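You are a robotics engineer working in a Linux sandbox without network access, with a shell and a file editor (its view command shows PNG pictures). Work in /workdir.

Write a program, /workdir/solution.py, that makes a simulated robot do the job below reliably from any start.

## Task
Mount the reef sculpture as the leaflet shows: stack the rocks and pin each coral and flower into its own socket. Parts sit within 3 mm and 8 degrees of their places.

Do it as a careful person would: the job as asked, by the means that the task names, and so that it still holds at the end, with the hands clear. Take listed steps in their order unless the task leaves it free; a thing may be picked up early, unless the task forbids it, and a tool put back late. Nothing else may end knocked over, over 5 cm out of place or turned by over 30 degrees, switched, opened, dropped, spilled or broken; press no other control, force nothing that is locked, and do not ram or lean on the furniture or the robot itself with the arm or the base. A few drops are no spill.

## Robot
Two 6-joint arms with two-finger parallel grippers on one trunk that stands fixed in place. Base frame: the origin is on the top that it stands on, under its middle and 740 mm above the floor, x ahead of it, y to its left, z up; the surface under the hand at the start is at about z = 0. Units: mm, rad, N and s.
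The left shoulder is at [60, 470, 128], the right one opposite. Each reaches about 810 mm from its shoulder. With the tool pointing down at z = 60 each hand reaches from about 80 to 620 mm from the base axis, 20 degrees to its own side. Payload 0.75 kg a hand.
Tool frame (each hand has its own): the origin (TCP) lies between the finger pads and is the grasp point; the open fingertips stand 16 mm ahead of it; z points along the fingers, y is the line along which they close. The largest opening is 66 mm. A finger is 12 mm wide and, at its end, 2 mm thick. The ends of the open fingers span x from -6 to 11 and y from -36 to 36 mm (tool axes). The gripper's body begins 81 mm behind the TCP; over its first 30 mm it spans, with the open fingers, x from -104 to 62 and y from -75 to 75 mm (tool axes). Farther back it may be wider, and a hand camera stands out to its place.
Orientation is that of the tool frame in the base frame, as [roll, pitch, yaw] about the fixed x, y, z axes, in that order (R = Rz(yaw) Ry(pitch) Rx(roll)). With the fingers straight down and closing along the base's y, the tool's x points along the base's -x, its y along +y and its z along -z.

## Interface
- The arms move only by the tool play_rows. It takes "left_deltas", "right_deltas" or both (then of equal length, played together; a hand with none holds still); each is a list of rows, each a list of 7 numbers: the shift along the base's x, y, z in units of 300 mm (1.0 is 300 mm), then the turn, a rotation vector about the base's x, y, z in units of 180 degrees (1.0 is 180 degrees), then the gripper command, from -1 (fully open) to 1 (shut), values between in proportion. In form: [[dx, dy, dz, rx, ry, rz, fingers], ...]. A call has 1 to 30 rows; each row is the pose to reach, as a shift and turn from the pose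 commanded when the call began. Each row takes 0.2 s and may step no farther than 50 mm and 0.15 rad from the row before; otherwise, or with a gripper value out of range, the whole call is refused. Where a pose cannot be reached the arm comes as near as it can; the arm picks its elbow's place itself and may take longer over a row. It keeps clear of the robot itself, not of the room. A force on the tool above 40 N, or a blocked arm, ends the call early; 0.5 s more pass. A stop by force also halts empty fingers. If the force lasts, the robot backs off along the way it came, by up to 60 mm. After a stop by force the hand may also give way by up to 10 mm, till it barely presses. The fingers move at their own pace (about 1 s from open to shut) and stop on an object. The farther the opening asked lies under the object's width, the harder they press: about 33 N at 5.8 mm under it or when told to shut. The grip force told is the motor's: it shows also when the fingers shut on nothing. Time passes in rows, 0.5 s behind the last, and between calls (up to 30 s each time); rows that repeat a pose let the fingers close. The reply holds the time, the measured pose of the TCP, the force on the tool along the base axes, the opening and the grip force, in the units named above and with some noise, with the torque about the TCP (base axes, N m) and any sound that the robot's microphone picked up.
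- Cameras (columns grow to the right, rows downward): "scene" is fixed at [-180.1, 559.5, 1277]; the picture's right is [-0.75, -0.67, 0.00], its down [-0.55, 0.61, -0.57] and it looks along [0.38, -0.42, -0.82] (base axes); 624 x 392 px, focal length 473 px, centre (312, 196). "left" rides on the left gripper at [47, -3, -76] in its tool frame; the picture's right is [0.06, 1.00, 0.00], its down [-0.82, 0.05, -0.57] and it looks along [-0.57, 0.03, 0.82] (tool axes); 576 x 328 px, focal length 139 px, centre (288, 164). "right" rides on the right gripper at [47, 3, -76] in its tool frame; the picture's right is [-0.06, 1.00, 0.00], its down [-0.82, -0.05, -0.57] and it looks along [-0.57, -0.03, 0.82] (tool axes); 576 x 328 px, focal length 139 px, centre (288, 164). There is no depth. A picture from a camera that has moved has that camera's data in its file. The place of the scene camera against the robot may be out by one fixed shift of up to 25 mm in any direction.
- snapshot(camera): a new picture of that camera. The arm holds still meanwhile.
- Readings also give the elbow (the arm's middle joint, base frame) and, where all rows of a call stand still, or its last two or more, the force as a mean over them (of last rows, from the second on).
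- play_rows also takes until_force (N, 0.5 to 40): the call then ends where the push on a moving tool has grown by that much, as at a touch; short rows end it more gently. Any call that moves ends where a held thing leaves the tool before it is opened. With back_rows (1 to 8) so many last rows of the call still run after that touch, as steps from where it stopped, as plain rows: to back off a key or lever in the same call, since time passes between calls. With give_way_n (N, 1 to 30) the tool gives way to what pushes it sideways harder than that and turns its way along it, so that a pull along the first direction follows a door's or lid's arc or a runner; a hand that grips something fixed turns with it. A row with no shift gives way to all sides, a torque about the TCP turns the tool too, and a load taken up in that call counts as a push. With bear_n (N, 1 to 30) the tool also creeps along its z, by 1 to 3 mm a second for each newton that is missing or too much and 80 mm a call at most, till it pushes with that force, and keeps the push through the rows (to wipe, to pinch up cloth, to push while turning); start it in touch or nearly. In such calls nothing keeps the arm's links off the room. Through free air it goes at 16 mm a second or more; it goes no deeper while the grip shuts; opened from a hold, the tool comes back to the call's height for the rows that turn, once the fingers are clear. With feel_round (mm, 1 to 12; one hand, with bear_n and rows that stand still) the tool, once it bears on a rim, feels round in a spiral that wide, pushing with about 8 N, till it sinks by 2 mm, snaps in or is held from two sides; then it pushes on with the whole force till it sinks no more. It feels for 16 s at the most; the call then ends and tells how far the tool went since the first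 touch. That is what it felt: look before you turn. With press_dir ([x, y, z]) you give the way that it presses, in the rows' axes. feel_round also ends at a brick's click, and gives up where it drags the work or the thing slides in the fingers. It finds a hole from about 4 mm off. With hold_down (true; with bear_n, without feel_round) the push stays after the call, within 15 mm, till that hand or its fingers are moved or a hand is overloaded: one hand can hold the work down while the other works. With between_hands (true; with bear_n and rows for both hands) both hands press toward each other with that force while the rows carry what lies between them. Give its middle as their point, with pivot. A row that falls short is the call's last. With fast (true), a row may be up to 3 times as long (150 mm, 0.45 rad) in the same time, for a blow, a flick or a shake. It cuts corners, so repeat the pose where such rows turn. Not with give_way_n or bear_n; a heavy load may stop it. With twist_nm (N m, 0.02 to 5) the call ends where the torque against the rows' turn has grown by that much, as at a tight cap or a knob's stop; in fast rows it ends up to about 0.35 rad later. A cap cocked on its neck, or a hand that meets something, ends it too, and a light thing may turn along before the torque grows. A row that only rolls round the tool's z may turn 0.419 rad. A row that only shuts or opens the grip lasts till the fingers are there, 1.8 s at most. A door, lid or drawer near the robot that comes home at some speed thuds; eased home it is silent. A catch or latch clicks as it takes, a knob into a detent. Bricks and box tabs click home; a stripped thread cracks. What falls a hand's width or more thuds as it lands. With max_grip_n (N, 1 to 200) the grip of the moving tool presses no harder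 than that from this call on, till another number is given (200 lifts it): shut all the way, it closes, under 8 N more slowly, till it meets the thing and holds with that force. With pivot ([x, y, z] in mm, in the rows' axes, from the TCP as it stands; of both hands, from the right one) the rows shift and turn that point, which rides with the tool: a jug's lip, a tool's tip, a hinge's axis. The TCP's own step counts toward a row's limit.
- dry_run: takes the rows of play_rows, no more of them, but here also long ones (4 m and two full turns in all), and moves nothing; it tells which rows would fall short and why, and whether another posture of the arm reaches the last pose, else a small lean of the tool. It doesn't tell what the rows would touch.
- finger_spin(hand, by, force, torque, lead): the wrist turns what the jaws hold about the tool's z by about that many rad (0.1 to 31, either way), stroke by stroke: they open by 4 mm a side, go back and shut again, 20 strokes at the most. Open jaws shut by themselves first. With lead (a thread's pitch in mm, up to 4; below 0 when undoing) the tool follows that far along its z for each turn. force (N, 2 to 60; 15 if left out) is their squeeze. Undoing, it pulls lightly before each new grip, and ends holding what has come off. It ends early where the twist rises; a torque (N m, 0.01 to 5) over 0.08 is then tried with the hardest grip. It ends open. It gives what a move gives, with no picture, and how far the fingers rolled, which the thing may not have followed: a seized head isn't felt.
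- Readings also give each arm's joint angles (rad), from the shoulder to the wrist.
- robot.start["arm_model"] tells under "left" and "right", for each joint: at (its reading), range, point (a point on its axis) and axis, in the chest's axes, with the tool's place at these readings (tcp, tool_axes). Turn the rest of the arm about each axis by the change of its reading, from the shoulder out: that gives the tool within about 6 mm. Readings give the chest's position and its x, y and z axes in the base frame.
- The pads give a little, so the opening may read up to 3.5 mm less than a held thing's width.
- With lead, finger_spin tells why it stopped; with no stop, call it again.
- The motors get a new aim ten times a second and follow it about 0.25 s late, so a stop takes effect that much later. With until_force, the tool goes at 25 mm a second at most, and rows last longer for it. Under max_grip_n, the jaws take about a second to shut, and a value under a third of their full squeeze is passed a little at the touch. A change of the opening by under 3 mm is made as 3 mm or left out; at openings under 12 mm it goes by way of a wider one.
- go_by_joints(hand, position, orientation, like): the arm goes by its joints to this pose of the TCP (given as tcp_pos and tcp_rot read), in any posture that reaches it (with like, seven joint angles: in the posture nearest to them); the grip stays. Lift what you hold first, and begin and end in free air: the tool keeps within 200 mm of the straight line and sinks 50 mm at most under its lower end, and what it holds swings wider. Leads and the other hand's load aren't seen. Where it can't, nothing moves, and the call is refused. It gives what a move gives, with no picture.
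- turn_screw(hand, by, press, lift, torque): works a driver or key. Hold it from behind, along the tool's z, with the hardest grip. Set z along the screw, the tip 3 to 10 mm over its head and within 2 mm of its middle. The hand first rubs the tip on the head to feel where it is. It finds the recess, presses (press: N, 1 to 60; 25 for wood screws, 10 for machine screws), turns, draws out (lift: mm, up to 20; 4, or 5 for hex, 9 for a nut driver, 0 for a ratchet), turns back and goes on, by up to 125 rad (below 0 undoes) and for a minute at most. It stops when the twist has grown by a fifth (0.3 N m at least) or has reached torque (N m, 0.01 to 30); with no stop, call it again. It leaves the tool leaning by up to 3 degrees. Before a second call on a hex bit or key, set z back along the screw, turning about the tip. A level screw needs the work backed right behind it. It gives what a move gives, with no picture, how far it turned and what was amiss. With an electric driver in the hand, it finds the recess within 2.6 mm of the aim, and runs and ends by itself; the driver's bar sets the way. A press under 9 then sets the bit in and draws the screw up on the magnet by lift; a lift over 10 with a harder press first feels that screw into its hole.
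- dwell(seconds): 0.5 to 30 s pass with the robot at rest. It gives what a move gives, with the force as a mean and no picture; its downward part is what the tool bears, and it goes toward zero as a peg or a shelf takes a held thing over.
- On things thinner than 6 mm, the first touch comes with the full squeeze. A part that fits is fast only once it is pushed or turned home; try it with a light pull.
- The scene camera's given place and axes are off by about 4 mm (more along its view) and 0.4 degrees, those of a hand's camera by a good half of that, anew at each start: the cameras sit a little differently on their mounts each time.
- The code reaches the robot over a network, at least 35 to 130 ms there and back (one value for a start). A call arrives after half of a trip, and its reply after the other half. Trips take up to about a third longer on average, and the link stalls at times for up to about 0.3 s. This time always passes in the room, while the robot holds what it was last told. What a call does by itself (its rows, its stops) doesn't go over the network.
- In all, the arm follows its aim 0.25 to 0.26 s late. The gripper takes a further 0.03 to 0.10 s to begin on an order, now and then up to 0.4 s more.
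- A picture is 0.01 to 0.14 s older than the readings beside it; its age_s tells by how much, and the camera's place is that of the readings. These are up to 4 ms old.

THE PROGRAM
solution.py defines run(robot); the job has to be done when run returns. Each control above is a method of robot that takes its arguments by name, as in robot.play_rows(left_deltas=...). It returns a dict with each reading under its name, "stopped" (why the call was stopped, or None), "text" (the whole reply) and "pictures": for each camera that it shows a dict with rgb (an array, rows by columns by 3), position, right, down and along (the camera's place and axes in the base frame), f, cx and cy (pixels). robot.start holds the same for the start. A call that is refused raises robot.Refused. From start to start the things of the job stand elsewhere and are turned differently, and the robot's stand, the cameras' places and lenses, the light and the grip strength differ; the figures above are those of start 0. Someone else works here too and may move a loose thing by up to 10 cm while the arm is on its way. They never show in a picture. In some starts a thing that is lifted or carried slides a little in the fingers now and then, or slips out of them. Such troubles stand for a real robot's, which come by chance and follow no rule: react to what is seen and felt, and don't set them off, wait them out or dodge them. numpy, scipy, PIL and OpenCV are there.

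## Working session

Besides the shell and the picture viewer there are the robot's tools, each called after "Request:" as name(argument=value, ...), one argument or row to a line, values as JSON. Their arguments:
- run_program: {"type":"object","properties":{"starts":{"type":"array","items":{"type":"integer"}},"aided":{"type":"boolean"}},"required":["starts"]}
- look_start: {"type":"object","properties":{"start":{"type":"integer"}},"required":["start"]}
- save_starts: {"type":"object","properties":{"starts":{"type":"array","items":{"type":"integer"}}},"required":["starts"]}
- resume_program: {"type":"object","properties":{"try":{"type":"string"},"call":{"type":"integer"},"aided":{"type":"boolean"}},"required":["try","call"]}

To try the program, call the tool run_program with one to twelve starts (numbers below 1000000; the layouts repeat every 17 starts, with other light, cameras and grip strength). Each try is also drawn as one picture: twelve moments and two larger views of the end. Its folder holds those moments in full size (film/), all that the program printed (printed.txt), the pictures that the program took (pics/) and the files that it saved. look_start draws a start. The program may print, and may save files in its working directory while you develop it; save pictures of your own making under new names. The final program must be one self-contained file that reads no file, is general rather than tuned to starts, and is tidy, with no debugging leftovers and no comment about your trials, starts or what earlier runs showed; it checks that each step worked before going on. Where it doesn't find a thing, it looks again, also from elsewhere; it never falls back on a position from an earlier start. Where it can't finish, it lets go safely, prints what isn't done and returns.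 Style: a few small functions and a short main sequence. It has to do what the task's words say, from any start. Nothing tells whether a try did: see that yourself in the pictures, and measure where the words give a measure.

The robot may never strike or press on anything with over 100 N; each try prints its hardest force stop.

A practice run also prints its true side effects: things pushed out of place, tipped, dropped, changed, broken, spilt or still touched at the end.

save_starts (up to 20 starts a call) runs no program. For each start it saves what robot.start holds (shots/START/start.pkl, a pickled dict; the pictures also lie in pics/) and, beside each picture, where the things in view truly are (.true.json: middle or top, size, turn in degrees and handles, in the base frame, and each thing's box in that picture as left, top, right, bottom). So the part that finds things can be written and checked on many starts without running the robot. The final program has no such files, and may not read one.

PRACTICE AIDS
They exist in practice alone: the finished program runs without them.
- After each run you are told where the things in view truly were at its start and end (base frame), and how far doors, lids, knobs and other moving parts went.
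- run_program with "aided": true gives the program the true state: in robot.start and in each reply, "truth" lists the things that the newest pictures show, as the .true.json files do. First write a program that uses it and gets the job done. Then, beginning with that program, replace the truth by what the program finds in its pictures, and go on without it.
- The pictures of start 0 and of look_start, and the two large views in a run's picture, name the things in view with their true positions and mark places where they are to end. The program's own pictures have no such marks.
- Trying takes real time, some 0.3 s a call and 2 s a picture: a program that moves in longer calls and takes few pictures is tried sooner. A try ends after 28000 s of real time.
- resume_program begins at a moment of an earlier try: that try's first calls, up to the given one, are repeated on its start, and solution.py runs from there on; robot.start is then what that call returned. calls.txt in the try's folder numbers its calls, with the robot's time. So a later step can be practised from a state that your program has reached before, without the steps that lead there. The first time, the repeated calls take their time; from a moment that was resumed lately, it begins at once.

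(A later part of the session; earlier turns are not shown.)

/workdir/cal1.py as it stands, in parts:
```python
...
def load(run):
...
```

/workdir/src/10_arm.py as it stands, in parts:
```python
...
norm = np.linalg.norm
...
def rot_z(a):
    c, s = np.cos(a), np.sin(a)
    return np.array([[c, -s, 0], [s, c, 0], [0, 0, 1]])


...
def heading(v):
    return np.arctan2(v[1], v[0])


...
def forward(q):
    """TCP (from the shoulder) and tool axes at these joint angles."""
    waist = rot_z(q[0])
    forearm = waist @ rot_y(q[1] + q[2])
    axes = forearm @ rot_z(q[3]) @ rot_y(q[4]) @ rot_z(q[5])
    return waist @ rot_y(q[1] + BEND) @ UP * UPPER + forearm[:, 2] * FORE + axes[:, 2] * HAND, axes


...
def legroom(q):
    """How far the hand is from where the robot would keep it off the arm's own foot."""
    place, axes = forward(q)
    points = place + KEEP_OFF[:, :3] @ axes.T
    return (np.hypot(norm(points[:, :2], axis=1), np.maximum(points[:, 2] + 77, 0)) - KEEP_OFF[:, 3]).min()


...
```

```bash
cd /workdir && export OMP_NUM_THREADS=1 OPENBLAS_NUM_THREADS=1; cat > p1.py <<'EOF'
from off import *
import re
O=pickle.load(open('runs/015_start3/probe.pkl','rb'))
print(O[0][5][:900]);print(O[5][5][:900])
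F=pickle.load(open('v/foot.pkl','rb'));print(type(F),len(F),F[0])
EOF
python p1.py; grep -l "foot.pkl" *.py
```

```text
left hand would fall short: row 24, 25, 26, 27, 28 (row 24: the arm would meet the robot's body; short by 8.0 mm and 0.0 rad; no clear posture reaches the last pose from here)
every row is in reach
<class 'tuple'> 2 [array([-1.41,  0.26,  2.33,  0.51,  1.59, -2.85]), array([-1.42,  0.25,  2.36,  0.5 ,  1.58, -2.87]), array([-1.44,  0.23,  2.38,  0.48,  1.58, -2.88]), array([-1.65, -0.42,  2.5 ,  0.5 ,  1.73,  0.65]), array([-1.68, -0.44,  2.51,  0.48,  1.75,  0.63]), array([-1.71, -0.46,  2.52,  0.46,  1.77,  0.61]), array([-0.21, -0.71,  2.77, -0.68,  0.96, -1.58]), array([-0.17, -0.74,  2.78, -0.68,  1.  , -1.56]), array([-0.13, -0.78,  2.8 , -0.67,  1.04, -1.54]), array([-0.77, -0.83,  2.71, -0.02,  1.11,  0.16]), array([-0.76, -0.87,  2.73, -0.02,  1.14,  0.17]), array([-0.76, -0.91,  2.74, -0.02,  1.17,  0.17]), array([-1.22, -0.78,  2.77,  1.25,  0.6 , -1.53]), array([-1.25, -0.82,  2.79,  1.22,  0.64, -1.51]), array([-1.29, -0.86,  2.8 ,  1.19,  0.68, -1.49]), array([-1.31, -0.7 ,  2.41,  0.31,  1.64, -1.79]), array([-1.33, -0.73,  2.42,  0.3 ,  1.66, -1.82]), array([-1.36, -0.76,  2.44,  0.3 ,  1.68, -1.84]), array([-1.32, -0.53,  2.27,  0.33,  1.86,  0.83]), array([-1.34, -0.55,  2.29,  0.32,  1.87,  0.81]), array([-1.36, -0.58,  2.3 ,  0.31,  1.89,  0.8 ]), array([-1.2 ,  0.1 ,  2.42,  0.34,  1.28,  0.3 ]), array([-1.21,  0.08,  2.45,  0.33,  1.27,  0.29]), array([-1.22,  0.06,  2.47,  0.32,  1.26,  0.29]), array([-1.63, -0.31,  2.73,  0.96,  1.15,  0.79]), array([-1.66, -0.33,  2.75,  0.93,  1.17,  0.78]), array([-1.7 , -0.34,  2.76,  0.91,  1.19,  0.76]), array([-0.47, -0.55,  2.93, -1.51,  0.4 ,  1.91]), array([-0.44, -0.59,  2.95, -1.44,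  0.42,  1.86]), array([-0.41, -0.63,  2.97, -1.37,  0.44,  1.81]), array([-0.91, -0.88,  2.72,  0.11,  0.96, -0.32]), array([-0.92, -0.92,  2.73,  0.12,  0.99, -0.32]), array([-0.93, -0.96,  2.74,  0.12,  1.02, -0.33]), array([-1.17, -0.42,  2.51,  0.33,  1.25,  0.95]), array([-1.19, -0.45,  2.53,  0.33,  1.26,  0.94]), array([-1.2 , -0.48,  2.55,  0.32,  1.27,  0.93]), array([-0.16, -0.83,  2.35, -0.52,  1.54, -1.72]), array([-0.12, -0.85,  2.36, -0.52,  1.57, -1.69]), array([-0.07, -0.87,  2.37, -0.53,  1.6 , -1.66]), array([-0.49, -0.87,  2.68, -0.26,  1.12, -2.25]), array([-0.47, -0.91,  2.69, -0.26,  1.15, -2.23]), array([-0.44, -0.95,  2.71, -0.26,  1.18, -2.21]), array([-0.99, -0.46,  2.22,  0.12,  1.86, -2.89]), array([-0.99, -0.48,  2.24,  0.12,  1.87, -2.9 ]), array([-1.  , -0.51,  2.26,  0.12,  1.88, -2.9 ]), array([-0.81, -0.25,  2.39,  0.01,  1.46,  0.01]), array([-0.81, -0.27,  2.41,  0.01,  1.46,  0.01]), array([-0.81, -0.3 ,  2.44,  0.01,  1.46,  0.01]), array([-0.3 ,  0.14,  2.44, -0.5 ,  1.19,  2.74]), array([-0.28,  0.13,  2.46, -0.5 ,  1.18,  2.76]), array([-0.27,  0.11,  2.49, -0.49,  1.18,  2.77]), array([-0.25, -0.86,  2.45, -0.36,  1.54,  1.57]), array([-0.21, -0.88,  2.46, -0.36,  1.57,  1.6 ]), array([-0.17, -0.91,  2.47, -0.36,  1.6 ,  1.63]), array([-0.32, -0.05,  2.44, -0.47,  1.27, -0.54]), array([-0.31, -0.07,  2.46, -0.46,  1.27, -0.53]), array([-0.29, -0.09,  2.49, -0.45,  1.27, -0.52]), array([-0.17, -0.03,  2.56, -0.79,  1.1 ,  2.77]), array([-0.15, -0.05,  2.58, -0.78,  1.1 ,  2.78]), array([-0.12, -0.06,  2.6 , -0.77,  1.11,  2.8 ]), array([-0.97, -0.92,  2.42,  0.11,  1.5 , -0.65]), array([-0.98, -0.95,  2.43,  0.11,  1.52, -0.67]), array([-1.  , -0.98,  2.44,  0.11,  1.55, -0.68]), array([-1.05, -0.18,  2.59,  0.32,  0.86,  1.01]),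 array([-1.05, -0.21,  2.61,  0.32,  0.86,  1.  ]), array([-1.06, -0.23,  2.63,  0.31,  0.86,  1.  ]), array([-1.05, -0.57,  2.53,  0.17,  1.38,  0.27]), array([-1.06, -0.6 ,  2.54,  0.17,  1.39,  0.26]), array([-1.07, -0.63,  2.56,  0.16,  1.41,  0.25]), array([-1.17, -0.04,  2.34,  0.25,  1.7 , -2.9 ]), array([-1.18, -0.06,  2.36,  0.24,  1.7 , -2.91]), array([-1.19, -0.08,  2.39,  0.23,  1.7 , -2.92]), array([-0.52, -0.91,  2.57, -0.19,  1.35, -1.72]), array([-0.5 , -0.94,  2.58, -0.19,  1.38, -1.7 ]), array([-0.47, -0.98,  2.59, -0.19,  1.4 , -1.68]), array([-1.11, -0.51,  2.23,  0.2 ,  1.86, -2.69]), array([-1.12, -0.54,  2.24,  0.2 ,  1.87, -2.7 ]), array([-1.14, -0.57,  2.26,  0.19,  1.88, -2.71]), array([-1.62, -0.06,  2.46,  0.49,  1.82, -2.52]), array([-1.65, -0.08,  2.48,  0.47,  1.82, -2.54]), array([-1.67, -0.09,  2.5 ,  0.45,  1.83, -2.56]), array([-0.8 , -0.28,  2.63,  0.  ,  1.02,  0.  ]), array([-0.8 , -0.31,  2.66,  0.  ,  1.03,  0.  ]), array([-0.8 , -0.33,  2.68,  0.  ,  1.03,  0.  ]), array([-1.15, -0.55,  2.2 ,  0.23,  1.88, -2.6 ]), array([-1.16, -0.58,  2.22,  0.22,  1.89, -2.61]), array([-1.18, -0.6 ,  2.23,  0.22,  1.9 , -2.63]), array([-0.25, -0.31,  2.47, -0.45,  1.42, -0.68]), array([-0.23, -0.33,  2.49, -0.44,  1.43, -0.67]), array([-0.21, -0.35,  2.51, -0.43,  1.44, -0.65]), array([-0.12, -0.03,  2.43, -0.6 ,  1.51,  2.65]), array([-0.1 , -0.04,  2.45, -0.59,  1.52,  2.66]), array([-0.08, -0.06,  2.47, -0.57,  1.52,  2.68]), array([-1.23, -0.13,  2.64,  0.74,  0.76,  1.03]), array([-1.25, -0.15,  2.66,  0.74,  0.76,  1.02]), array([-1.27, -0.17,  2.69,  0.73,  0.77,  1.01]), array([-1.35, -0.2 ,  2.6 ,  0.63,  1.05,  0.82]), array([-1.37, -0.22,  2.62,  0.62,  1.06,  0.81]), array([-1.39, -0.24,  2.64,  0.61,  1.07,  0.79]), array([-0.25, -0.64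,  2.83, -1.21,  0.74,  1.3 ]), array([-0.21, -0.68,  2.85, -1.18,  0.77,  1.29]), array([-0.17, -0.72,  2.86, -1.15,  0.82,  1.28]), array([-1.16, -0.22,  2.54,  0.41,  1.02, -2.5 ]), array([-1.17, -0.24,  2.57,  0.41,  1.02, -2.5 ]), array([-1.19, -0.26,  2.59,  0.4 ,  1.03, -2.52]), array([-0.97, -0.92,  2.42,  0.15,  1.27, -0.4 ]), array([-0.98, -0.95,  2.43,  0.16,  1.3 , -0.41]), array([-1.  , -0.98,  2.44,  0.16,  1.32, -0.43]), array([-0.52, -0.08,  2.35, -0.17,  1.68, -0.18]), array([-0.51, -0.1 ,  2.38, -0.17,  1.68, -0.17]), array([-0.5 , -0.13,  2.4 , -0.16,  1.68, -0.17]), array([-1.3 ,  0.08,  2.38,  0.43,  1.43,  0.36]), array([-1.31,  0.06,  2.41,  0.42,  1.42,  0.35]), array([-1.33,  0.05,  2.43,  0.41,  1.42,  0.34]), array([-0.64, -0.65,  2.56, -0.1 ,  1.36, -0.64]), array([-0.63, -0.68,  2.58, -0.1 ,  1.38, -0.63]), array([-0.62, -0.71,  2.59, -0.1 ,  1.4 , -0.63]), array([-0.35,  0.04,  2.34, -0.28,  1.8 ,  2.92]), array([-0.34,  0.02,  2.36, -0.27,  1.79,  2.93]), array([-0.32,  0.01,  2.39, -0.26,  1.79,  2.94]), array([-0.55, -0.16,  2.46, -0.21,  1.25,  2.77]), array([-0.54, -0.18,  2.48, -0.21,  1.25,  2.78]), array([-0.53, -0.21,  2.51, -0.21,  1.25,  2.78]), array([-1.44, -0.51,  2.66,  0.64,  1.14, -2.48]), array([-1.47, -0.54,  2.68,  0.63,  1.17, -2.5 ]), array([-1.5 , -0.56,  2.69,  0.62,  1.19, -2.52]), array([-1.36,  0.06,  2.38,  0.35,  1.77, -2.89]), array([-1.38,  0.05,  2.4 ,  0.33,  1.77, -2.9 ]), array([-1.39,  0.03,  2.42,  0.32,  1.77, -2.92]), array([-1.31, -0.72,  2.79,  1.07,  0.73, -1.69]), array([-1.34, -0.76,  2.81,  1.05,  0.77, -1.69]), array([-1.38, -0.8 ,  2.82,  1.03,  0.81, -1.69]), array([-0.32,  0.27,  2.25, -0.41,  1.68,  2.88]), array([-0.31,  0.26,  2.27, -0.4 ,  1.67,  2.89]), array([-0.3 ,  0.24,  2.3 , -0.39,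  1.66,  2.9 ]), array([-0.85,  0.03,  2.52,  0.03,  1.17,  0.03]), array([-0.85,  0.01,  2.55,  0.03,  1.17,  0.03]), array([-0.85, -0.01,  2.58,  0.03,  1.16,  0.03]), array([-0.56,  0.18,  2.4 , -0.18,  1.28, -0.15]), array([-0.56,  0.16,  2.43, -0.18,  1.27, -0.14]), array([-0.55,  0.14,  2.45, -0.17,  1.26, -0.14]), array([-1.04, -0.33,  2.49,  0.23,  1.18,  1.01]), array([-1.05, -0.36,  2.51,  0.23,  1.18,  1.01]), array([-1.06, -0.38,  2.53,  0.22,  1.19,  1.  ]), array([-1.49, -0.8 ,  2.31,  0.42,  1.77, -1.87]), array([-1.53, -0.82,  2.32,  0.42,  1.8 , -1.9 ]), array([-1.58, -0.84,  2.33,  0.41,  1.83, -1.94]), array([-1.08, -0.4 ,  2.59,  0.31,  0.99, -1.51]), array([-1.09, -0.43,  2.61,  0.31,  1.  , -1.51]), array([-1.1 , -0.46,  2.64,  0.31,  1.01, -1.52]), array([-0.71, -0.91,  2.64, -0.11,  0.91, -2.91]), array([-0.7 , -0.95,  2.65, -0.12,  0.94, -2.9 ]), array([-0.69, -0.99,  2.67, -0.12,  0.97, -2.89]), array([-0.83, -0.71,  2.59,  0.02,  1.3 , -2.8 ]), array([-0.83, -0.74,  2.61,  0.02,  1.32, -2.8 ]), array([-0.83, -0.78,  2.63,  0.02,  1.34, -2.8 ]), array([-0.85, -0.68,  2.68,  0.05,  1.02,  2.72]), array([-0.86, -0.72,  2.7 ,  0.05,  1.04,  2.71]), array([-0.86, -0.76,  2.71,  0.05,  1.06,  2.71]), array([-0.86, -0.71,  2.33,  0.04,  1.64,  0.62]), array([-0.86, -0.74,  2.35,  0.04,  1.66,  0.61]), array([-0.86, -0.77,  2.36,  0.03,  1.67,  0.61]), array([-0.87, -0.83,  2.56,  0.05,  1.36,  2.34]), array([-0.88, -0.86,  2.57,  0.05,  1.38,  2.34]), array([-0.88, -0.9 ,  2.59,  0.05,  1.41,  2.34]), array([-0.88, -0.31,  2.47,  0.07,  1.25,  0.7 ]), array([-0.88, -0.34,  2.49,  0.07,  1.26,  0.7 ]), array([-0.89, -0.37,  2.51,  0.07,  1.26,  0.7 ]), array([-0.91, -0.92,  2.41,  0.07,  1.47,  2.77]), array([-0.92, -0.95,  2.42,  0.07,  1.49,  2.76]),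 array([-0.93, -0.98,  2.43,  0.07,  1.52,  2.76]), array([-1.  , -0.88,  2.7 ,  0.21,  0.95, -0.96]), array([-1.02, -0.92,  2.72,  0.21,  0.98, -0.97]), array([-1.04, -0.96,  2.73,  0.22,  1.01, -0.99]), array([-1.72, -0.5 ,  2.66,  0.67,  1.44,  0.77]), array([-1.76, -0.52,  2.67,  0.65,  1.47,  0.74]), array([-1.81, -0.54,  2.68,  0.63,  1.49,  0.72]), array([-1.02, -0.44,  2.53,  0.22,  1.12, -1.96]), array([-1.03, -0.47,  2.56,  0.22,  1.13, -1.96]), array([-1.04, -0.5 ,  2.58,  0.21,  1.14, -1.97]), array([-0.67, -0.49,  2.57, -0.13,  1.04,  1.45]), array([-0.66, -0.52,  2.59, -0.13,  1.05,  1.46]), array([-0.66, -0.55,  2.61, -0.13,  1.07,  1.46]), array([-0.39, -0.25,  2.64, -1.02,  0.68, -1.64]), array([-0.37, -0.28,  2.67, -1.01,  0.69, -1.64]), array([-0.35, -0.3 ,  2.69, -1.  ,  0.71, -1.63]), array([-0.92, -0.28,  2.48,  0.11,  1.22, -2.4 ]), array([-0.93, -0.31,  2.51,  0.11,  1.22, -2.4 ]), array([-0.93, -0.34,  2.53,  0.11,  1.23, -2.4 ]), array([-1.62,  0.06,  2.67,  1.14,  1.18, -2.72]), array([-1.65,  0.05,  2.69,  1.12,  1.19, -2.73]), array([-1.68,  0.04,  2.71,  1.09,  1.2 , -2.74]), array([-0.32,  0.16,  2.36, -0.41,  1.43, -0.08]), array([-0.31,  0.14,  2.38, -0.4 ,  1.43, -0.07]), array([-0.3 ,  0.13,  2.4 , -0.39,  1.42, -0.06]), array([-1.13, -0.28,  2.62,  0.42,  0.88,  1.19]), array([-1.14, -0.31,  2.64,  0.41,  0.89,  1.18]), array([-1.16, -0.33,  2.66,  0.41,  0.9 ,  1.17]), array([-1.22, -0.89,  2.4 ,  0.29,  1.52,  2.24]), array([-1.25, -0.92,  2.41,  0.29,  1.55,  2.22]), array([-1.29, -0.94,  2.42,  0.29,  1.57,  2.19]), array([-0.06, -0.79,  2.32, -0.67,  1.56, -1.64]), array([-0.02, -0.81,  2.33, -0.67,  1.6 , -1.61]), array([ 0.02, -0.83,  2.34, -0.67,  1.64, -1.58]), array([-1.06, -0.29,  2.55,  0.28,  1.02,  0.95]), array([-1.07, -0.31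,  2.57,  0.28,  1.02,  0.95]), array([-1.08, -0.34,  2.59,  0.28,  1.03,  0.94]), array([-0.88, -0.3 ,  2.58,  0.08,  0.95,  0.61]), array([-0.88, -0.33,  2.61,  0.08,  0.95,  0.61]), array([-0.88, -0.35,  2.63,  0.08,  0.96,  0.6 ]), array([-1.41, -0.57,  2.16,  0.4 ,  2.  ,  0.97]), array([-1.43, -0.59,  2.17,  0.39,  2.01,  0.95]), array([-1.46, -0.62,  2.18,  0.39,  2.03,  0.93]), array([-1.25, -0.12,  2.83,  1.58,  0.56, -2.62]), array([-1.27, -0.14,  2.85,  1.56,  0.57, -2.63]), array([-1.3 , -0.16,  2.88,  1.54,  0.58, -2.63]), array([-0.69, -0.61,  2.56, -0.1 ,  1.15, -1.9 ]), array([-0.68, -0.64,  2.58, -0.1 ,  1.17, -1.9 ]), array([-0.68, -0.68,  2.6 , -0.1 ,  1.18, -1.9 ]), array([-0.1 ,  0.04,  2.44, -0.62,  1.5 ,  2.7 ]), array([-0.08,  0.03,  2.46, -0.6 ,  1.51,  2.72]), array([-0.06,  0.02,  2.48, -0.59,  1.51,  2.73]), array([-0.8 , -0.5 ,  2.65, -0.  ,  1.  ,  2.93]), array([-0.8 , -0.53,  2.68, -0.  ,  1.01,  2.93]), array([-0.8 , -0.57,  2.7 , -0.  ,  1.03,  2.93]), array([-1.29, -0.4 ,  2.48,  0.3 ,  1.54, -2.64]), array([-1.31, -0.42,  2.5 ,  0.29,  1.55, -2.66]), array([-1.33, -0.45,  2.52,  0.28,  1.56, -2.67]), array([-0.27, -0.5 ,  2.15, -0.36,  2.01,  2.73]), array([-0.25, -0.53,  2.17, -0.35,  2.03,  2.75]), array([-0.23, -0.55,  2.18, -0.34,  2.04,  2.77]), array([-1.09, -0.27,  2.34,  0.18,  1.72,  0.26]), array([-1.1 , -0.3 ,  2.37,  0.18,  1.73,  0.25]), array([-1.11, -0.32,  2.39,  0.17,  1.73,  0.24]), array([-1.11, -0.27,  2.42,  0.26,  1.39, -2.64]), array([-1.12, -0.3 ,  2.44,  0.25,  1.4 , -2.65]), array([-1.13, -0.32,  2.46,  0.25,  1.4 , -2.66]), array([-1.24,  0.08,  2.44,  0.39,  1.24,  0.36]), array([-1.25,  0.06,  2.46,  0.38,  1.23,  0.35]), array([-1.26,  0.05,  2.49,  0.38,  1.23,  0.34]), array([-0.98, -0.42,  2.59,  0.2 ,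  0.96, -1.59]), array([-0.99, -0.45,  2.61,  0.2 ,  0.97, -1.6 ]), array([-1.  , -0.48,  2.63,  0.2 ,  0.99, -1.6 ]), array([-1.2 , -0.3 ,  2.61,  0.45,  0.98,  1.02]), array([-1.22, -0.33,  2.63,  0.45,  0.99,  1.01]), array([-1.24, -0.35,  2.65,  0.44,  1.  ,  1.  ]), array([-0.91, -0.73,  2.47,  0.07,  1.48,  0.72]), array([-0.91, -0.76,  2.48,  0.07,  1.5 ,  0.72]), array([-0.92, -0.8 ,  2.5 ,  0.07,  1.52,  0.71]), array([-1.64, -0.35,  2.37,  0.53,  1.98, -2.06]), array([-1.67, -0.37,  2.39,  0.52,  1.99, -2.08]), array([-1.7 , -0.39,  2.4 ,  0.49,  2.01, -2.1 ]), array([-1.28,  0.1 ,  2.35,  0.4 ,  1.47, -2.6 ]), array([-1.29,  0.08,  2.38,  0.4 ,  1.46, -2.61]), array([-1.3 ,  0.06,  2.4 ,  0.39,  1.46, -2.62]), array([-1.41,  0.05,  2.47,  0.59,  1.28,  0.47]), array([-1.43,  0.03,  2.49,  0.58,  1.28,  0.46]), array([-1.44,  0.02,  2.51,  0.57,  1.28,  0.44]), array([-1.39, -0.09,  2.69,  1.05,  0.84,  0.77]), array([-1.41, -0.1 ,  2.71,  1.04,  0.84,  0.75]), array([-1.43, -0.12,  2.73,  1.02,  0.85,  0.74]), array([-0.53,  0.26,  2.09, -0.27,  1.85,  2.93]), array([-0.52,  0.24,  2.12, -0.26,  1.85,  2.94]), array([-0.51,  0.22,  2.15, -0.25,  1.84,  2.94]), array([-1.03,  0.28,  2.36,  0.15,  1.42,  2.72]), array([-1.04,  0.27,  2.38,  0.15,  1.4 ,  2.71]), array([-1.04,  0.25,  2.41,  0.14,  1.39,  2.71]), array([-1.02, -0.44,  2.69,  0.32,  0.75,  2.02]), array([-1.03, -0.47,  2.71,  0.32,  0.76,  2.01]), array([-1.04, -0.51,  2.73,  0.31,  0.78,  2.01]), array([-0.35, -0.79,  2.75, -0.65,  0.84, -1.93]), array([-0.31, -0.83,  2.76, -0.65,  0.88, -1.91]), array([-0.27, -0.87,  2.78, -0.64,  0.92, -1.9 ]), array([-1.39, -0.76,  2.71,  0.49,  1.16,  1.86]), array([-1.43, -0.79,  2.73,  0.49,  1.19,  1.84]), array([-1.48, -0.82,  2.74,  0.48,  1.23,  1.81]),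 array([-0.23, -0.8 ,  2.3 , -0.35,  1.74, -0.84]), array([-0.19, -0.82,  2.31, -0.35,  1.77, -0.82]), array([-0.16, -0.85,  2.32, -0.35,  1.79, -0.78]), array([ 0.18, -0.51,  2.56, -0.85,  1.63,  2.22]), array([ 0.22, -0.52,  2.58, -0.83,  1.66,  2.23]), array([ 0.26, -0.54,  2.59, -0.81,  1.69,  2.25]), array([-1.12, -0.59,  2.64,  0.32,  1.03,  1.71]), array([-1.13, -0.63,  2.66,  0.32,  1.05,  1.7 ]), array([-1.15, -0.66,  2.67,  0.32,  1.07,  1.69]), array([-0.07, -0.55,  2.8 , -0.72,  1.04,  1.64]), array([-0.03, -0.58,  2.81, -0.7 ,  1.07,  1.66]), array([ 0.02, -0.61,  2.82, -0.68,  1.11,  1.68]), array([-0.81, -0.49,  2.58,  0.01,  1.21,  0.03]), array([-0.81, -0.53,  2.6 ,  0.01,  1.22,  0< truncated 77337 characters >-0.6 ,  2.15,  0.42,  1.99,  0.85]), array([-1.45, -0.62,  2.16,  0.41,  2.01,  0.83]), array([-1.48, -0.64,  2.18,  0.4 ,  2.03,  0.8 ]), array([-0.74, -0.01,  2.35, -0.05,  1.43, -0.06]), array([-0.73, -0.03,  2.38, -0.05,  1.42, -0.06]), array([-0.73, -0.06,  2.4 , -0.05,  1.42, -0.06]), array([-0.45, -0.86,  2.68, -0.84,  0.62,  1.09]), array([-0.43, -0.9 ,  2.7 , -0.84,  0.66,  1.09]), array([-0.39, -0.94,  2.71, -0.83,  0.7 ,  1.09]), array([-0.79, -0.57,  2.65, -0.01,  1.04,  0.58]), array([-0.79, -0.6 ,  2.67, -0.01,  1.05,  0.58]), array([-0.79, -0.64,  2.69, -0.01,  1.07,  0.58]), array([-1.33, -0.8 ,  2.35,  0.33,  1.68,  1.32]), array([-1.37, -0.83,  2.36,  0.33,  1.7 ,  1.3 ]), array([-1.4 , -0.85,  2.37,  0.32,  1.73,  1.27]), array([-0.64, -0.3 ,  2.46, -0.13,  1.27, -0.37]), array([-0.64, -0.33,  2.48, -0.13,  1.27, -0.37]), array([-0.63, -0.36,  2.51, -0.13,  1.28, -0.37]), array([-1.36, -0.28,  2.64,  0.69,  1.  ,  0.98]), array([-1.39, -0.31,  2.66,  0.68,  1.01,  0.97]), array([-1.41, -0.33,  2.68,  0.67,  1.03,  0.95]), array([-1.27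,  0.25,  2.23,  0.4 ,  1.74, -2.87]), array([-1.28,  0.23,  2.26,  0.39,  1.74, -2.88]), array([-1.29,  0.22,  2.28,  0.38,  1.73, -2.89]), array([-1.4 , -0.84,  2.49,  0.4 ,  1.51, -1.33]), array([-1.44, -0.87,  2.5 ,  0.39,  1.54, -1.36]), array([-1.48, -0.89,  2.51,  0.39,  1.57, -1.39]), array([-1.04, -0.79,  2.33,  0.15,  1.64,  1.37]), array([-1.06, -0.82,  2.34,  0.15,  1.65,  1.36]), array([-1.07, -0.85,  2.35,  0.15,  1.67,  1.34]), array([ 0.02, -0.72,  2.49, -0.73,  1.51,  2.17]), array([ 0.07, -0.74,  2.5 , -0.73,  1.55,  2.19]), array([ 0.11, -0.76,  2.51, -0.72,  1.59,  2.22]), array([-1.19,  0.1 ,  2.32,  0.31,  1.52, -2.81]), array([-1.2 ,  0.08,  2.35,  0.31,  1.52, -2.82]), array([-1.21,  0.06,  2.37,  0.3 ,  1.51, -2.83]), array([-1.24, -0.86,  2.25,  0.3 ,  1.65, -1.22]), array([-1.28, -0.89,  2.26,  0.31,  1.67, -1.24]), array([-1.32, -0.91,  2.27,  0.31,  1.7 , -1.27]), array([-1.37, -0.02,  2.49,  0.56,  1.24, -2.55]), array([-1.39, -0.03,  2.51,  0.55,  1.24, -2.57]), array([-1.41, -0.05,  2.53,  0.54,  1.24, -2.58]), array([-0.59,  0.05,  2.48, -0.18,  1.13,  2.93]), array([-0.58,  0.03,  2.5 , -0.18,  1.12,  2.94]), array([-0.57,  0.02,  2.53, -0.18,  1.11,  2.94]), array([-1.45, -0.36,  2.58,  0.61,  1.26,  0.88]), array([-1.48, -0.39,  2.6 ,  0.6 ,  1.28,  0.86]), array([-1.51, -0.41,  2.62,  0.58,  1.3 ,  0.85]), array([-0.71, -0.2 ,  2.57, -0.12,  0.84,  2.19]), array([-0.71, -0.22,  2.6 , -0.12,  0.84,  2.19]), array([-0.7 , -0.25,  2.62, -0.11,  0.84,  2.2 ]), array([-1.18, -0.9 ,  2.47,  0.34,  1.28,  2.24]), array([-1.21, -0.93,  2.48,  0.35,  1.31,  2.22]), array([-1.25, -0.96,  2.49,  0.35,  1.34,  2.2 ]), array([-0.31, -0.76,  2.35, -0.3 ,  1.68, -1.18]), array([-0.28, -0.79,  2.36, -0.3 ,  1.7 , -1.16]), array([-0.25, -0.82,  2.37,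 -0.29,  1.73, -1.14]), array([-0.94, -0.27,  2.58,  0.13,  1.03,  0.46]), array([-0.95, -0.3 ,  2.6 ,  0.13,  1.03,  0.46]), array([-0.95, -0.32,  2.62,  0.13,  1.04,  0.45]), array([-1.11, -0.88,  2.67,  0.49,  0.81, -0.44]), array([-1.14, -0.91,  2.68,  0.49,  0.84, -0.46]), array([-1.17, -0.95,  2.69,  0.5 ,  0.88, -0.47]), array([-1.41,  0.06,  2.59,  0.84,  0.98,  0.57]), array([-1.44,  0.04,  2.61,  0.83,  0.98,  0.55]), array([-1.46,  0.03,  2.63,  0.82,  0.98,  0.54]), array([-0.55, -0.25,  2.62, -0.65,  0.56, -2.  ]), array([-0.54, -0.27,  2.64, -0.65,  0.56, -1.99]), array([-0.53, -0.3 ,  2.67, -0.65,  0.57, -1.98]), array([-1.61, -0.74,  2.43,  0.97,  1.43, -1.61]), array([-1.66, -0.76,  2.44,  0.96,  1.47, -1.63]), array([-1.7 , -0.78,  2.44,  0.96,  1.52, -1.64]), array([-0.05, -0.11,  2.46, -0.45,  1.72,  2.77]), array([-0.02, -0.13,  2.48, -0.43,  1.73,  2.79]), array([-0.  , -0.15,  2.5 , -0.41,  1.74,  2.8 ]), array([ 0.03, -0.63,  2.66, -0.55,  1.41, -0.99]), array([ 0.07, -0.65,  2.67, -0.54,  1.44, -0.96]), array([ 0.11, -0.68,  2.68, -0.53,  1.47, -0.93]), array([-0.79, -0.79,  2.24, -0.01,  1.69,  1.91]), array([-0.79, -0.82,  2.26, -0.01,  1.71,  1.91]), array([-0.79, -0.85,  2.27, -0.01,  1.73,  1.92]), array([-0.91, -0.49,  2.56,  0.11,  1.05,  1.23]), array([-0.91, -0.52,  2.58,  0.11,  1.07,  1.22]), array([-0.92, -0.55,  2.6 ,  0.11,  1.08,  1.22]), array([-0.2 , -0.15,  2.56, -0.64,  1.15, -0.71]), array([-0.18, -0.17,  2.58, -0.63,  1.16, -0.7 ]), array([-0.16, -0.19,  2.6 , -0.62,  1.16, -0.69]), array([-1.45, -0.01,  2.49,  0.62,  1.31, -2.62]), array([-1.47, -0.03,  2.51,  0.61,  1.32, -2.64]), array([-1.49, -0.05,  2.53,  0.6 ,  1.32, -2.65]), array([-0.74, -0.48,  2.55, -0.07,  1.07,  1.52]), array([-0.73, -0.51,  2.57, -0.07,  1.08,  1.52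]), array([-0.73, -0.54,  2.59, -0.06,  1.09,  1.52]), array([-0.59, -0.69,  2.66, -0.18,  1.07, -2.08]), array([-0.58, -0.73,  2.68, -0.18,  1.09, -2.07]), array([-0.57, -0.77,  2.69, -0.18,  1.11, -2.06]), array([-0.94,  0.23,  2.3 ,  0.11,  1.47, -2.77]), array([-0.94,  0.22,  2.33,  0.1 ,  1.46, -2.77]), array([-0.95,  0.2 ,  2.36,  0.1 ,  1.45, -2.77]), array([-0.64, -0.39,  2.62, -0.21,  0.86, -1.81]), array([-0.63, -0.42,  2.64, -0.21,  0.87, -1.8 ]), array([-0.62, -0.45,  2.66, -0.21,  0.88, -1.8 ]), array([-1.25, -0.23,  2.44,  0.39,  1.37, -2.16]), array([-1.26, -0.25,  2.46,  0.38,  1.37, -2.17]), array([-1.28, -0.28,  2.48,  0.37,  1.38, -2.18]), array([-0.65, -0.21,  2.48, -0.13,  1.19, -0.29]), array([-0.65, -0.23,  2.51, -0.13,  1.2 , -0.29]), array([-0.64, -0.26,  2.53, -0.13,  1.2 , -0.29]), array([-1.08, -0.58,  2.41,  0.17,  1.6 ,  0.54]), array([-1.09, -0.61,  2.43,  0.17,  1.61,  0.53]), array([-1.1 , -0.64,  2.44,  0.17,  1.63,  0.52]), array([-0.27, -0.04,  2.49, -0.53,  1.2 ,  2.59]), array([-0.25, -0.06,  2.52, -0.53,  1.2 ,  2.6 ]), array([-0.23, -0.07,  2.54, -0.52,  1.2 ,  2.61]), array([-1.07, -0.07,  2.36,  0.21,  1.47, -2.88]), array([-1.08, -0.09,  2.39,  0.21,  1.46, -2.88]), array([-1.09, -0.12,  2.42,  0.2 ,  1.46, -2.89]), array([-0.67, -0.35,  2.56, -0.14,  0.99,  2.03]), array([-0.67, -0.38,  2.58, -0.14,  1.  ,  2.04]), array([-0.66, -0.41,  2.6 , -0.14,  1.01,  2.04]), array([-0.04, -0.71,  2.63, -0.63,  1.34,  1.85]), array([ 0.  , -0.74,  2.64, -0.62,  1.38,  1.88]), array([ 0.05, -0.76,  2.65, -0.61,  1.42,  1.9 ]), array([-0.41,  0.3 ,  2.31, -0.34,  1.38,  2.92]), array([-0.4 ,  0.29,  2.33, -0.33,  1.37,  2.93]), array([-0.39,  0.28,  2.36, -0.32,  1.36,  2.94]), array([-0.78, -0.55,  2.58, -0.02,  1.1 , -2.27]), array([-0.78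, -0.59,  2.6 , -0.02,  1.12, -2.27]), array([-0.78, -0.62,  2.62, -0.02,  1.13, -2.27]), array([-1.12,  0.42,  2.13,  0.32,  1.54, -2.93]), array([-1.12,  0.4 ,  2.16,  0.32,  1.53, -2.94]), array([-1.13,  0.39,  2.18,  0.31,  1.51, -2.94]), array([-0.78, -0.73,  2.35, -0.01,  1.62, -0.15]), array([-0.78, -0.76,  2.36, -0.01,  1.63, -0.15]), array([-0.78, -0.79,  2.37, -0.01,  1.65, -0.15]), array([-0.66, -0.14,  2.61, -0.41,  0.45, -2.17]), array([-0.66, -0.16,  2.64, -0.41,  0.45, -2.16]), array([-0.65, -0.18,  2.66, -0.42,  0.45, -2.15]), array([-1.44, -0.83,  2.35,  0.5 ,  1.56, -1.45]), array([-1.48, -0.85,  2.36,  0.5 ,  1.59, -1.48]), array([-1.52, -0.88,  2.37,  0.5 ,  1.63, -1.51]), array([-0.  , -0.16,  2.52, -0.63,  1.52,  2.59]), array([ 0.02, -0.18,  2.54, -0.61,  1.53,  2.61]), array([ 0.05, -0.2 ,  2.56, -0.59,  1.54,  2.63]), array([-1.04, -0.16,  2.54,  0.24,  1.05, -2.62]), array([-1.05, -0.19,  2.56,  0.24,  1.05, -2.63]), array([-1.06, -0.21,  2.59,  0.23,  1.05, -2.64]), array([-0.87, -0.25,  2.58,  0.09,  0.86,  0.94]), array([-0.87, -0.27,  2.6 ,  0.09,  0.86,  0.94]), array([-0.87, -0.3 ,  2.63,  0.09,  0.86,  0.94]), array([-0.73, -0.56,  2.52, -0.07,  1.17,  1.45]), array([-0.72, -0.59,  2.54, -0.07,  1.18,  1.45]), array([-0.72, -0.62,  2.56, -0.07,  1.2 ,  1.45]), array([-0.18, -0.38,  2.83, -1.07,  0.79,  2.11]), array([-0.14, -0.41,  2.84, -1.05,  0.81,  2.12]), array([-0.11, -0.43,  2.86, -1.03,  0.84,  2.12]), array([-1.4 , -0.22,  2.8 ,  1.39,  0.79, -2.59]), array([-1.43, -0.24,  2.82,  1.37,  0.81, -2.59]), array([-1.46, -0.26,  2.84,  1.34,  0.83, -2.59]), array([-0.18, -0.62,  2.44, -0.37,  1.66, -0.83]), array([-0.15, -0.65,  2.45, -0.36,  1.68, -0.81]), array([-0.12, -0.67,  2.46, -0.36,  1.7 , -0.79]), array([-1.13, -0.81,  2.77,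  0.42,  0.82, -0.91]), array([-1.15, -0.85,  2.79,  0.42,  0.86, -0.92]), array([-1.18, -0.89,  2.8 ,  0.42,  0.9 , -0.94]), array([-1.09, -0.14,  2.59,  0.38,  0.85, -2.25]), array([-1.1 , -0.16,  2.61,  0.38,  0.85, -2.26]), array([-1.11, -0.18,  2.64,  0.38,  0.85, -2.26]), array([-0.95, -0.35,  2.6 ,  0.12,  1.13, -0.12]), array([-0.96, -0.38,  2.63,  0.11,  1.14, -0.12]), array([-0.96, -0.41,  2.65,  0.11,  1.14, -0.13]), array([-1.4 , -0.01,  2.69,  1.09,  0.82, -2.48]), array([-1.42, -0.03,  2.71,  1.07,  0.83, -2.5 ]), array([-1.45, -0.05,  2.73,  1.06,  0.84, -2.51]), array([ 0.02, -0.74,  2.39, -0.68,  1.62, -1.38]), array([ 0.06, -0.76,  2.4 , -0.68,  1.66, -1.36]), array([ 0.11, -0.78,  2.41, -0.67,  1.69, -1.33]), array([-1.11, -0.39,  2.3 ,  0.2 ,  1.79, -2.8 ]), array([-1.12, -0.42,  2.32,  0.19,  1.8 , -2.81]), array([-1.13, -0.45,  2.34,  0.19,  1.81, -2.82]), array([-0.54, -0.27,  2.88, -1.45,  0.31,  1.94]), array([-0.52, -0.3 ,  2.9 , -1.42,  0.32,  1.93]), array([-0.5 , -0.33,  2.92, -1.39,  0.33,  1.91]), array([-0.82,  0.08,  2.31,  0.01,  1.48,  2.67]), array([-0.82,  0.06,  2.33,  0.01,  1.48,  2.67]), array([-0.82,  0.04,  2.36,  0.01,  1.47,  2.67]), array([-1.41,  0.38,  2.31,  0.52,  1.59, -2.91]), array([-1.43,  0.37,  2.33,  0.5 ,  1.58, -2.92]), array([-1.44,  0.36,  2.36,  0.49,  1.57, -2.93]), array([-0.6 , -0.13,  2.53, -0.21,  1.  , -0.5 ]), array([-0.6 , -0.16,  2.56, -0.21,  1.  , -0.49]), array([-0.59, -0.18,  2.58, -0.21,  1.  , -0.49]), array([-1.7 , -0.63,  2.54,  0.52,  1.66, -2.28]), array([-1.74, -0.66,  2.55,  0.51,  1.69, -2.31]), array([-1.78, -0.67,  2.56,  0.49,  1.72, -2.34]), array([-0.64, -0.24,  2.55, -0.16,  1.03, -0.39]), array([-0.63, -0.27,  2.58, -0.16,  1.03, -0.38]), array([-0.63, -0.3 ,  2.6 , -0.16,  1.04, -0.38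]), array([-1.18, -0.08,  2.54,  0.42,  1.01, -2.5 ]), array([-1.19, -0.1 ,  2.56,  0.41,  1.01, -2.51]), array([-1.2 , -0.13,  2.58,  0.41,  1.01, -2.52]), array([-0.89, -0.48,  2.69,  0.11,  0.82,  2.5 ]), array([-0.89, -0.52,  2.71,  0.1 ,  0.83,  2.5 ]), array([-0.9 , -0.55,  2.73,  0.1 ,  0.84,  2.5 ]), array([-1.4 , -0.7 ,  2.77,  0.78,  0.94, -1.6 ]), array([-1.44, -0.73,  2.78,  0.77,  0.98, -1.61]), array([-1.49, -0.77,  2.8 ,  0.75,  1.02, -1.63]), array([-1.6 , -0.41,  2.65,  0.69,  1.31, -2.29]), array([-1.64, -0.44,  2.66,  0.68,  1.34, -2.31]), array([-1.67, -0.46,  2.68,  0.66,  1.36, -2.33]), array([-1.29, -0.46,  2.39,  0.3 ,  1.7 ,  0.54]), array([-1.31, -0.49,  2.4 ,  0.29,  1.72,  0.53]), array([-1.33, -0.52,  2.42,  0.28,  1.73,  0.51]), array([-1.07, -0.33,  2.73,  0.5 ,  0.61, -1.39]), array([-1.08, -0.35,  2.75,  0.49,  0.62, -1.4 ]), array([-1.1 , -0.38,  2.77,  0.49,  0.63, -1.4 ]), array([-0.28, -0.33,  2.52, -0.49,  1.25,  2.37]), array([-0.26, -0.35,  2.54, -0.48,  1.27,  2.38]), array([-0.24, -0.38,  2.56, -0.47,  1.28,  2.39]), array([-0.94,  0.04,  2.42,  0.1 ,  1.29,  0.11]), array([-0.94,  0.02,  2.45,  0.1 ,  1.29,  0.11]), array([-0.94,  0.  ,  2.47,  0.1 ,  1.28,  0.11]), array([-1.44, -0.53,  2.64,  0.58,  1.21,  1.12]), array([-1.47, -0.56,  2.66,  0.57,  1.24,  1.1 ]), array([-1.51, -0.58,  2.67,  0.56,  1.26,  1.08]), array([-0.4 , -0.56,  2.74, -0.5 ,  0.84,  1.45]), array([-0.38, -0.59,  2.76, -0.5 ,  0.87,  1.46]), array([-0.35, -0.63,  2.78, -0.49,  0.89,  1.48]), array([-0.42,  0.23,  2.21, -0.31,  1.85,  2.93]), array([-0.41,  0.21,  2.24, -0.3 ,  1.84,  2.94]), array([-0.4 ,  0.2 ,  2.26, -0.29,  1.83,  2.95]), array([-0.19, -0.42,  2.9 , -1.36,  0.73,  2.34]), array([-0.15, -0.45,  2.92, -1.32,  0.76,  2.33]), array([-0.11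, -0.48,  2.93, -1.28,  0.79,  2.32]), array([-1.27, -0.77,  2.77,  0.62,  0.86, -1.27]), array([-1.31, -0.8 ,  2.79,  0.62,  0.9 , -1.29]), array([-1.34, -0.84,  2.8 ,  0.62,  0.94, -1.31]), array([-0.72, -0.92,  2.36, -0.07,  1.3 ,  0.17]), array([-0.72, -0.95,  2.37, -0.07,  1.32,  0.18]), array([-0.71, -0.98,  2.38, -0.07,  1.34,  0.19]), array([-0.88, -0.81,  2.56,  0.05,  1.36, -1.1 ]), array([-0.88, -0.84,  2.57,  0.05,  1.39, -1.1 ]), array([-0.89, -0.88,  2.58,  0.05,  1.41, -1.11]), array([-0.82, -0.8 ,  2.44,  0.01,  1.5 ,  2.2 ]), array([-0.82, -0.84,  2.46,  0.01,  1.52,  2.2 ]), array([-0.82, -0.87,  2.47,  0.01,  1.54,  2.2 ]), array([-0.04,  0.11,  2.72, -1.4 ,  1.1 ,  2.79]), array([-0.01,  0.1 ,  2.74, -1.38,  1.11,  2.8 ]), array([ 0.02,  0.09,  2.75, -1.35,  1.11,  2.81]), array([-0.2 , -0.61,  2.84, -1.  ,  0.8 ,  1.78]), array([-0.16, -0.64,  2.85, -0.98,  0.84,  1.78]), array([-0.12, -0.67,  2.87, -0.96,  0.88,  1.79]), array([-0.75, -0.59,  2.65, -0.06,  0.97,  0.9 ]), array([-0.74, -0.63,  2.67, -0.06,  0.98,  0.9 ]), array([-0.74, -0.66,  2.69, -0.06,  1.  ,  0.9 ]), array([-1.07, -0.91,  2.39,  0.18,  1.5 , -0.47]), array([-1.09, -0.94,  2.4 ,  0.18,  1.52, -0.49]), array([-1.12, -0.97,  2.41,  0.19,  1.55, -0.51]), array([-0.56, -0.12,  2.52, -0.28,  0.96,  2.46]), array([-0.56, -0.14,  2.54, -0.28,  0.96,  2.47]), array([-0.55, -0.16,  2.56, -0.28,  0.96,  2.48]), array([-0.81, -0.92,  2.58,  0.01,  1.15, -0.03]), array([-0.81, -0.96,  2.59,  0.01,  1.18, -0.03]), array([-0.81, -1.  ,  2.6 ,  0.01,  1.21, -0.03]), array([-1.28, -0.14,  2.65,  0.74,  0.81, -1.93]), array([-1.3 , -0.16,  2.68,  0.73,  0.81, -1.94]), array([-1.32, -0.18,  2.7 ,  0.72,  0.82, -1.96]), array([ 0.06, -0.54,  2.24, -0.6 ,  2.03, -0.86]), array([ 0.09, -0.56,  2.25,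 -0.58,  2.06, -0.83]), array([ 0.12, -0.57,  2.26, -0.57,  2.08, -0.81]), array([-1.13, -0.41,  2.56,  0.33,  1.11, -2.02]), array([-1.15, -0.44,  2.58,  0.33,  1.12, -2.03]), array([-1.16, -0.47,  2.6 ,  0.32,  1.13, -2.04]), array([-1.35,  0.08,  2.39,  0.46,  1.46, -2.77]), array([-1.36,  0.06,  2.41,  0.45,  1.45, -2.78]), array([-1.38,  0.04,  2.44,  0.44,  1.45, -2.79]), array([-0.41, -0.36,  2.64, -0.52,  0.88, -1.33]), array([-0.39, -0.38,  2.66, -0.52,  0.89, -1.32]), array([-0.37, -0.41,  2.68, -0.51,  0.91, -1.31]), array([-1.87, -0.34,  2.55,  0.72,  1.83, -2.81]), array([-1.9 , -0.36,  2.56,  0.69,  1.85, -2.83]), array([-1.94, -0.37,  2.57,  0.67,  1.87, -2.86]), array([-0.43, -0.54,  2.24, -0.24,  1.85, -0.61]), array([-0.41, -0.56,  2.26, -0.23,  1.86, -0.6 ]), array([-0.4 , -0.59,  2.27, -0.23,  1.87, -0.58]), array([-1.14, -0.5 ,  2.03,  0.25,  2.04, -2.91]), array([-1.16, -0.53,  2.04,  0.25,  2.05, -2.92]), array([-1.17, -0.55,  2.06,  0.24,  2.06, -2.94]), array([-0.58, -0.18,  2.25, -0.14,  1.91, -0.17]), array([-0.58, -0.21,  2.27, -0.14,  1.91, -0.16]), array([-0.57, -0.23,  2.29, -0.13,  1.91, -0.16]), array([-1.05, -0.59,  2.76,  0.34,  0.76, -0.99]), array([-1.07, -0.63,  2.78,  0.34,  0.78, -1.  ]), array([-1.09, -0.67,  2.8 ,  0.34,  0.81, -1.01])]
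p1.py
t13.py
t14.py
```

```bash
cd /workdir && export OMP_NUM_THREADS=1 OPENBLAS_NUM_THREADS=1; cat > p1.py <<'EOF'
from off import *
import re
np.set_printoptions(precision=1)
O=pickle.load(open('runs/015_start3/probe.pkl','rb'));R=[]
for z,pitch,yaw,g,qs,t in O:
    m=re.search(r"\(row (\d+): the arm would meet the robot's body; short by ([\d.]+) mm and ([\d.]+)",t)
    if not m or z>75: continue
    k=int(m[1])-1
    if k<8: continue
    p,ax=forward(qs[k]);a=heading(p);W=rot_z(-a);r=norm(p[:2])+float(m[2]);ax=W@ax
    R.append((r,z,g,*ax[:,2],abs(ax[0,1]),ax[0,0],legroom(qs[k])+float(m[2]),float(m[3])))
R=np.array(sorted(R))
print(len(R))
for x in R[:45]: print('r %.0f z %.0f g %.0f toolz %.2f %.2f %.2f  y.r %.2f x.r %.2f leg %.0f rot %.2f'%tuple(x))
EOF
python p1.py
```

```text
305
r 117 z 16 g 46 toolz -0.73 0.33 -0.61  y.r 0.08 x.r 0.68 leg -17 rot 0.00
r 119 z 18 g 46 toolz -0.61 -0.19 -0.77  y.r 0.08 x.r -0.79 leg -13 rot 0.00
r 119 z 18 g 46 toolz -0.61 -0.02 -0.79  y.r 0.03 x.r -0.79 leg -13 rot 0.00
r 120 z 5 g 46 toolz -0.67 -0.26 -0.69  y.r 0.36 x.r -0.65 leg -17 rot 0.00
r 123 z 48 g 46 toolz -0.21 0.14 -0.97  y.r 0.11 x.r -0.97 leg -8 rot 0.00
r 125 z 75 g 46 toolz -0.15 0.01 -0.99  y.r 0.04 x.r -0.99 leg -3 rot 0.00
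r 125 z 60 g 46 toolz -0.39 0.14 -0.91  y.r 0.07 x.r 0.92 leg -6 rot 0.00
r 125 z 32 g 66 toolz -0.17 0.01 -0.99  y.r 0.13 x.r -0.98 leg -6 rot 0.00
r 126 z 27 g 46 toolz -0.23 0.00 -0.97  y.r 0.01 x.r -0.97 leg -3 rot 0.00
r 127 z 57 g 66 toolz -0.00 0.00 -1.00  y.r 0.04 x.r -1.00 leg -1 rot 0.00
r 127 z 12 g 46 toolz -0.69 -0.23 -0.69  y.r 0.35 x.r -0.64 leg -11 rot 0.00
r 127 z 59 g 66 toolz 0.08 -0.01 -1.00  y.r 0.08 x.r -0.99 leg -4 rot 0.00
r 128 z 30 g 66 toolz -0.55 0.18 -0.81  y.r 0.31 x.r -0.77 leg -7 rot 0.00
r 129 z 28 g 46 toolz -0.30 0.14 -0.94  y.r 0.43 x.r 0.85 leg -7 rot 0.00
r 129 z 19 g 66 toolz -0.32 0.15 -0.94  y.r 0.44 x.r 0.84 leg -7 rot 0.00
r 131 z 59 g 66 toolz 0.00 -0.00 -1.00  y.r 0.28 x.r -0.96 leg -3 rot 0.00
r 132 z 68 g 46 toolz -0.68 0.15 -0.72  y.r 0.22 x.r -0.70 leg -2 rot 0.00
r 132 z 11 g 46 toolz -0.34 -0.10 -0.94  y.r 0.29 x.r -0.90 leg -2 rot 0.00
r 133 z 47 g 66 toolz -0.07 0.02 -1.00  y.r 0.30 x.r 0.95 leg -3 rot 0.00
r 134 z 31 g 46 toolz -0.74 0.21 -0.64  y.r 0.44 x.r 0.51 leg -5 rot 0.00
r 134 z 11 g 66 toolz -0.58 -0.32 -0.75  y.r 0.48 x.r -0.65 leg -5 rot 0.00
r 135 z 27 g 66 toolz -0.43 0.25 -0.87  y.r 0.50 x.r -0.75 leg -3 rot 0.00
r 136 z 68 g 46 toolz -0.26 0.08 -0.96  y.r 0.43 x.r -0.86 leg 1 rot 0.00
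r 137 z 70 g 46 toolz -0.66 0.23 -0.72  y.r 0.32 x.r -0.68 leg 1 rot 0.00
r 137 z 59 g 66 toolz -0.58 -0.09 -0.81  y.r 0.15 x.r -0.80 leg 3 rot 0.00
r 137 z 66 g 66 toolz -0.26 -0.11 -0.96  y.r 0.39 x.r 0.88 leg 2 rot 0.00
r 138 z 54 g 46 toolz -0.02 -0.00 -1.00  y.r 0.22 x.r 0.98 leg 4 rot 0.00
r 138 z 60 g 66 toolz -0.15 -0.02 -0.99  y.r 0.36 x.r 0.92 leg 4 rot 0.00
r 138 z 7 g 46 toolz -0.43 -0.26 -0.86  y.r 0.52 x.r 0.74 leg -0 rot 0.00
r 138 z 55 g 66 toolz -0.67 0.02 -0.74  y.r 0.31 x.r 0.68 leg 1 rot 0.00
r 139 z 70 g 46 toolz -0.33 -0.16 -0.93  y.r 0.44 x.r 0.84 leg 3 rot 0.00
r 140 z 59 g 46 toolz 0.14 -0.06 -0.99  y.r 0.37 x.r -0.92 leg -5 rot 0.00
r 142 z 19 g 46 toolz -0.36 -0.22 -0.91  y.r 0.52 x.r 0.78 leg 4 rot 0.00
r 142 z 74 g 46 toolz -0.49 0.35 -0.80  y.r 0.58 x.r 0.65 leg 3 rot 0.00
r 142 z 43 g 66 toolz -0.34 0.31 -0.89  y.r 0.67 x.r 0.66 leg 2 rot 0.00
r 143 z 57 g 66 toolz -0.62 0.32 -0.71  y.r 0.46 x.r -0.63 leg 4 rot 0.00
r 143 z 61 g 46 toolz -0.19 0.15 -0.97  y.r 0.62 x.r 0.76 leg 5 rot 0.00
r 144 z 67 g 66 toolz 0.02 -0.00 -1.00  y.r 0.54 x.r -0.84 leg 3 rot 0.00
r 144 z 53 g 66 toolz 0.29 0.01 -0.96  y.r 0.05 x.r -0.96 leg -1 rot 0.00
r 144 z 54 g 66 toolz -0.41 -0.18 -0.90  y.r 0.40 x.r -0.82 leg 8 rot 0.00
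r 144 z 29 g 66 toolz -0.84 -0.17 -0.52  y.r 0.41 x.r 0.37 leg 5 rot 0.00
r 145 z 52 g 46 toolz -0.30 -0.16 -0.94  y.r 0.49 x.r -0.82 leg 9 rot 0.00
r 146 z 60 g 46 toolz 0.23 0.12 -0.97  y.r 0.27 x.r -0.93 leg -1 rot 0.00
r 146 z 69 g 66 toolz -0.62 0.42 -0.67  y.r 0.56 x.r -0.55 leg 7 rot 0.00
r 146 z 53 g 66 toolz -0.15 -0.18 -0.97  y.r 0.48 x.r 0.86 leg 9 rot 0.00
```

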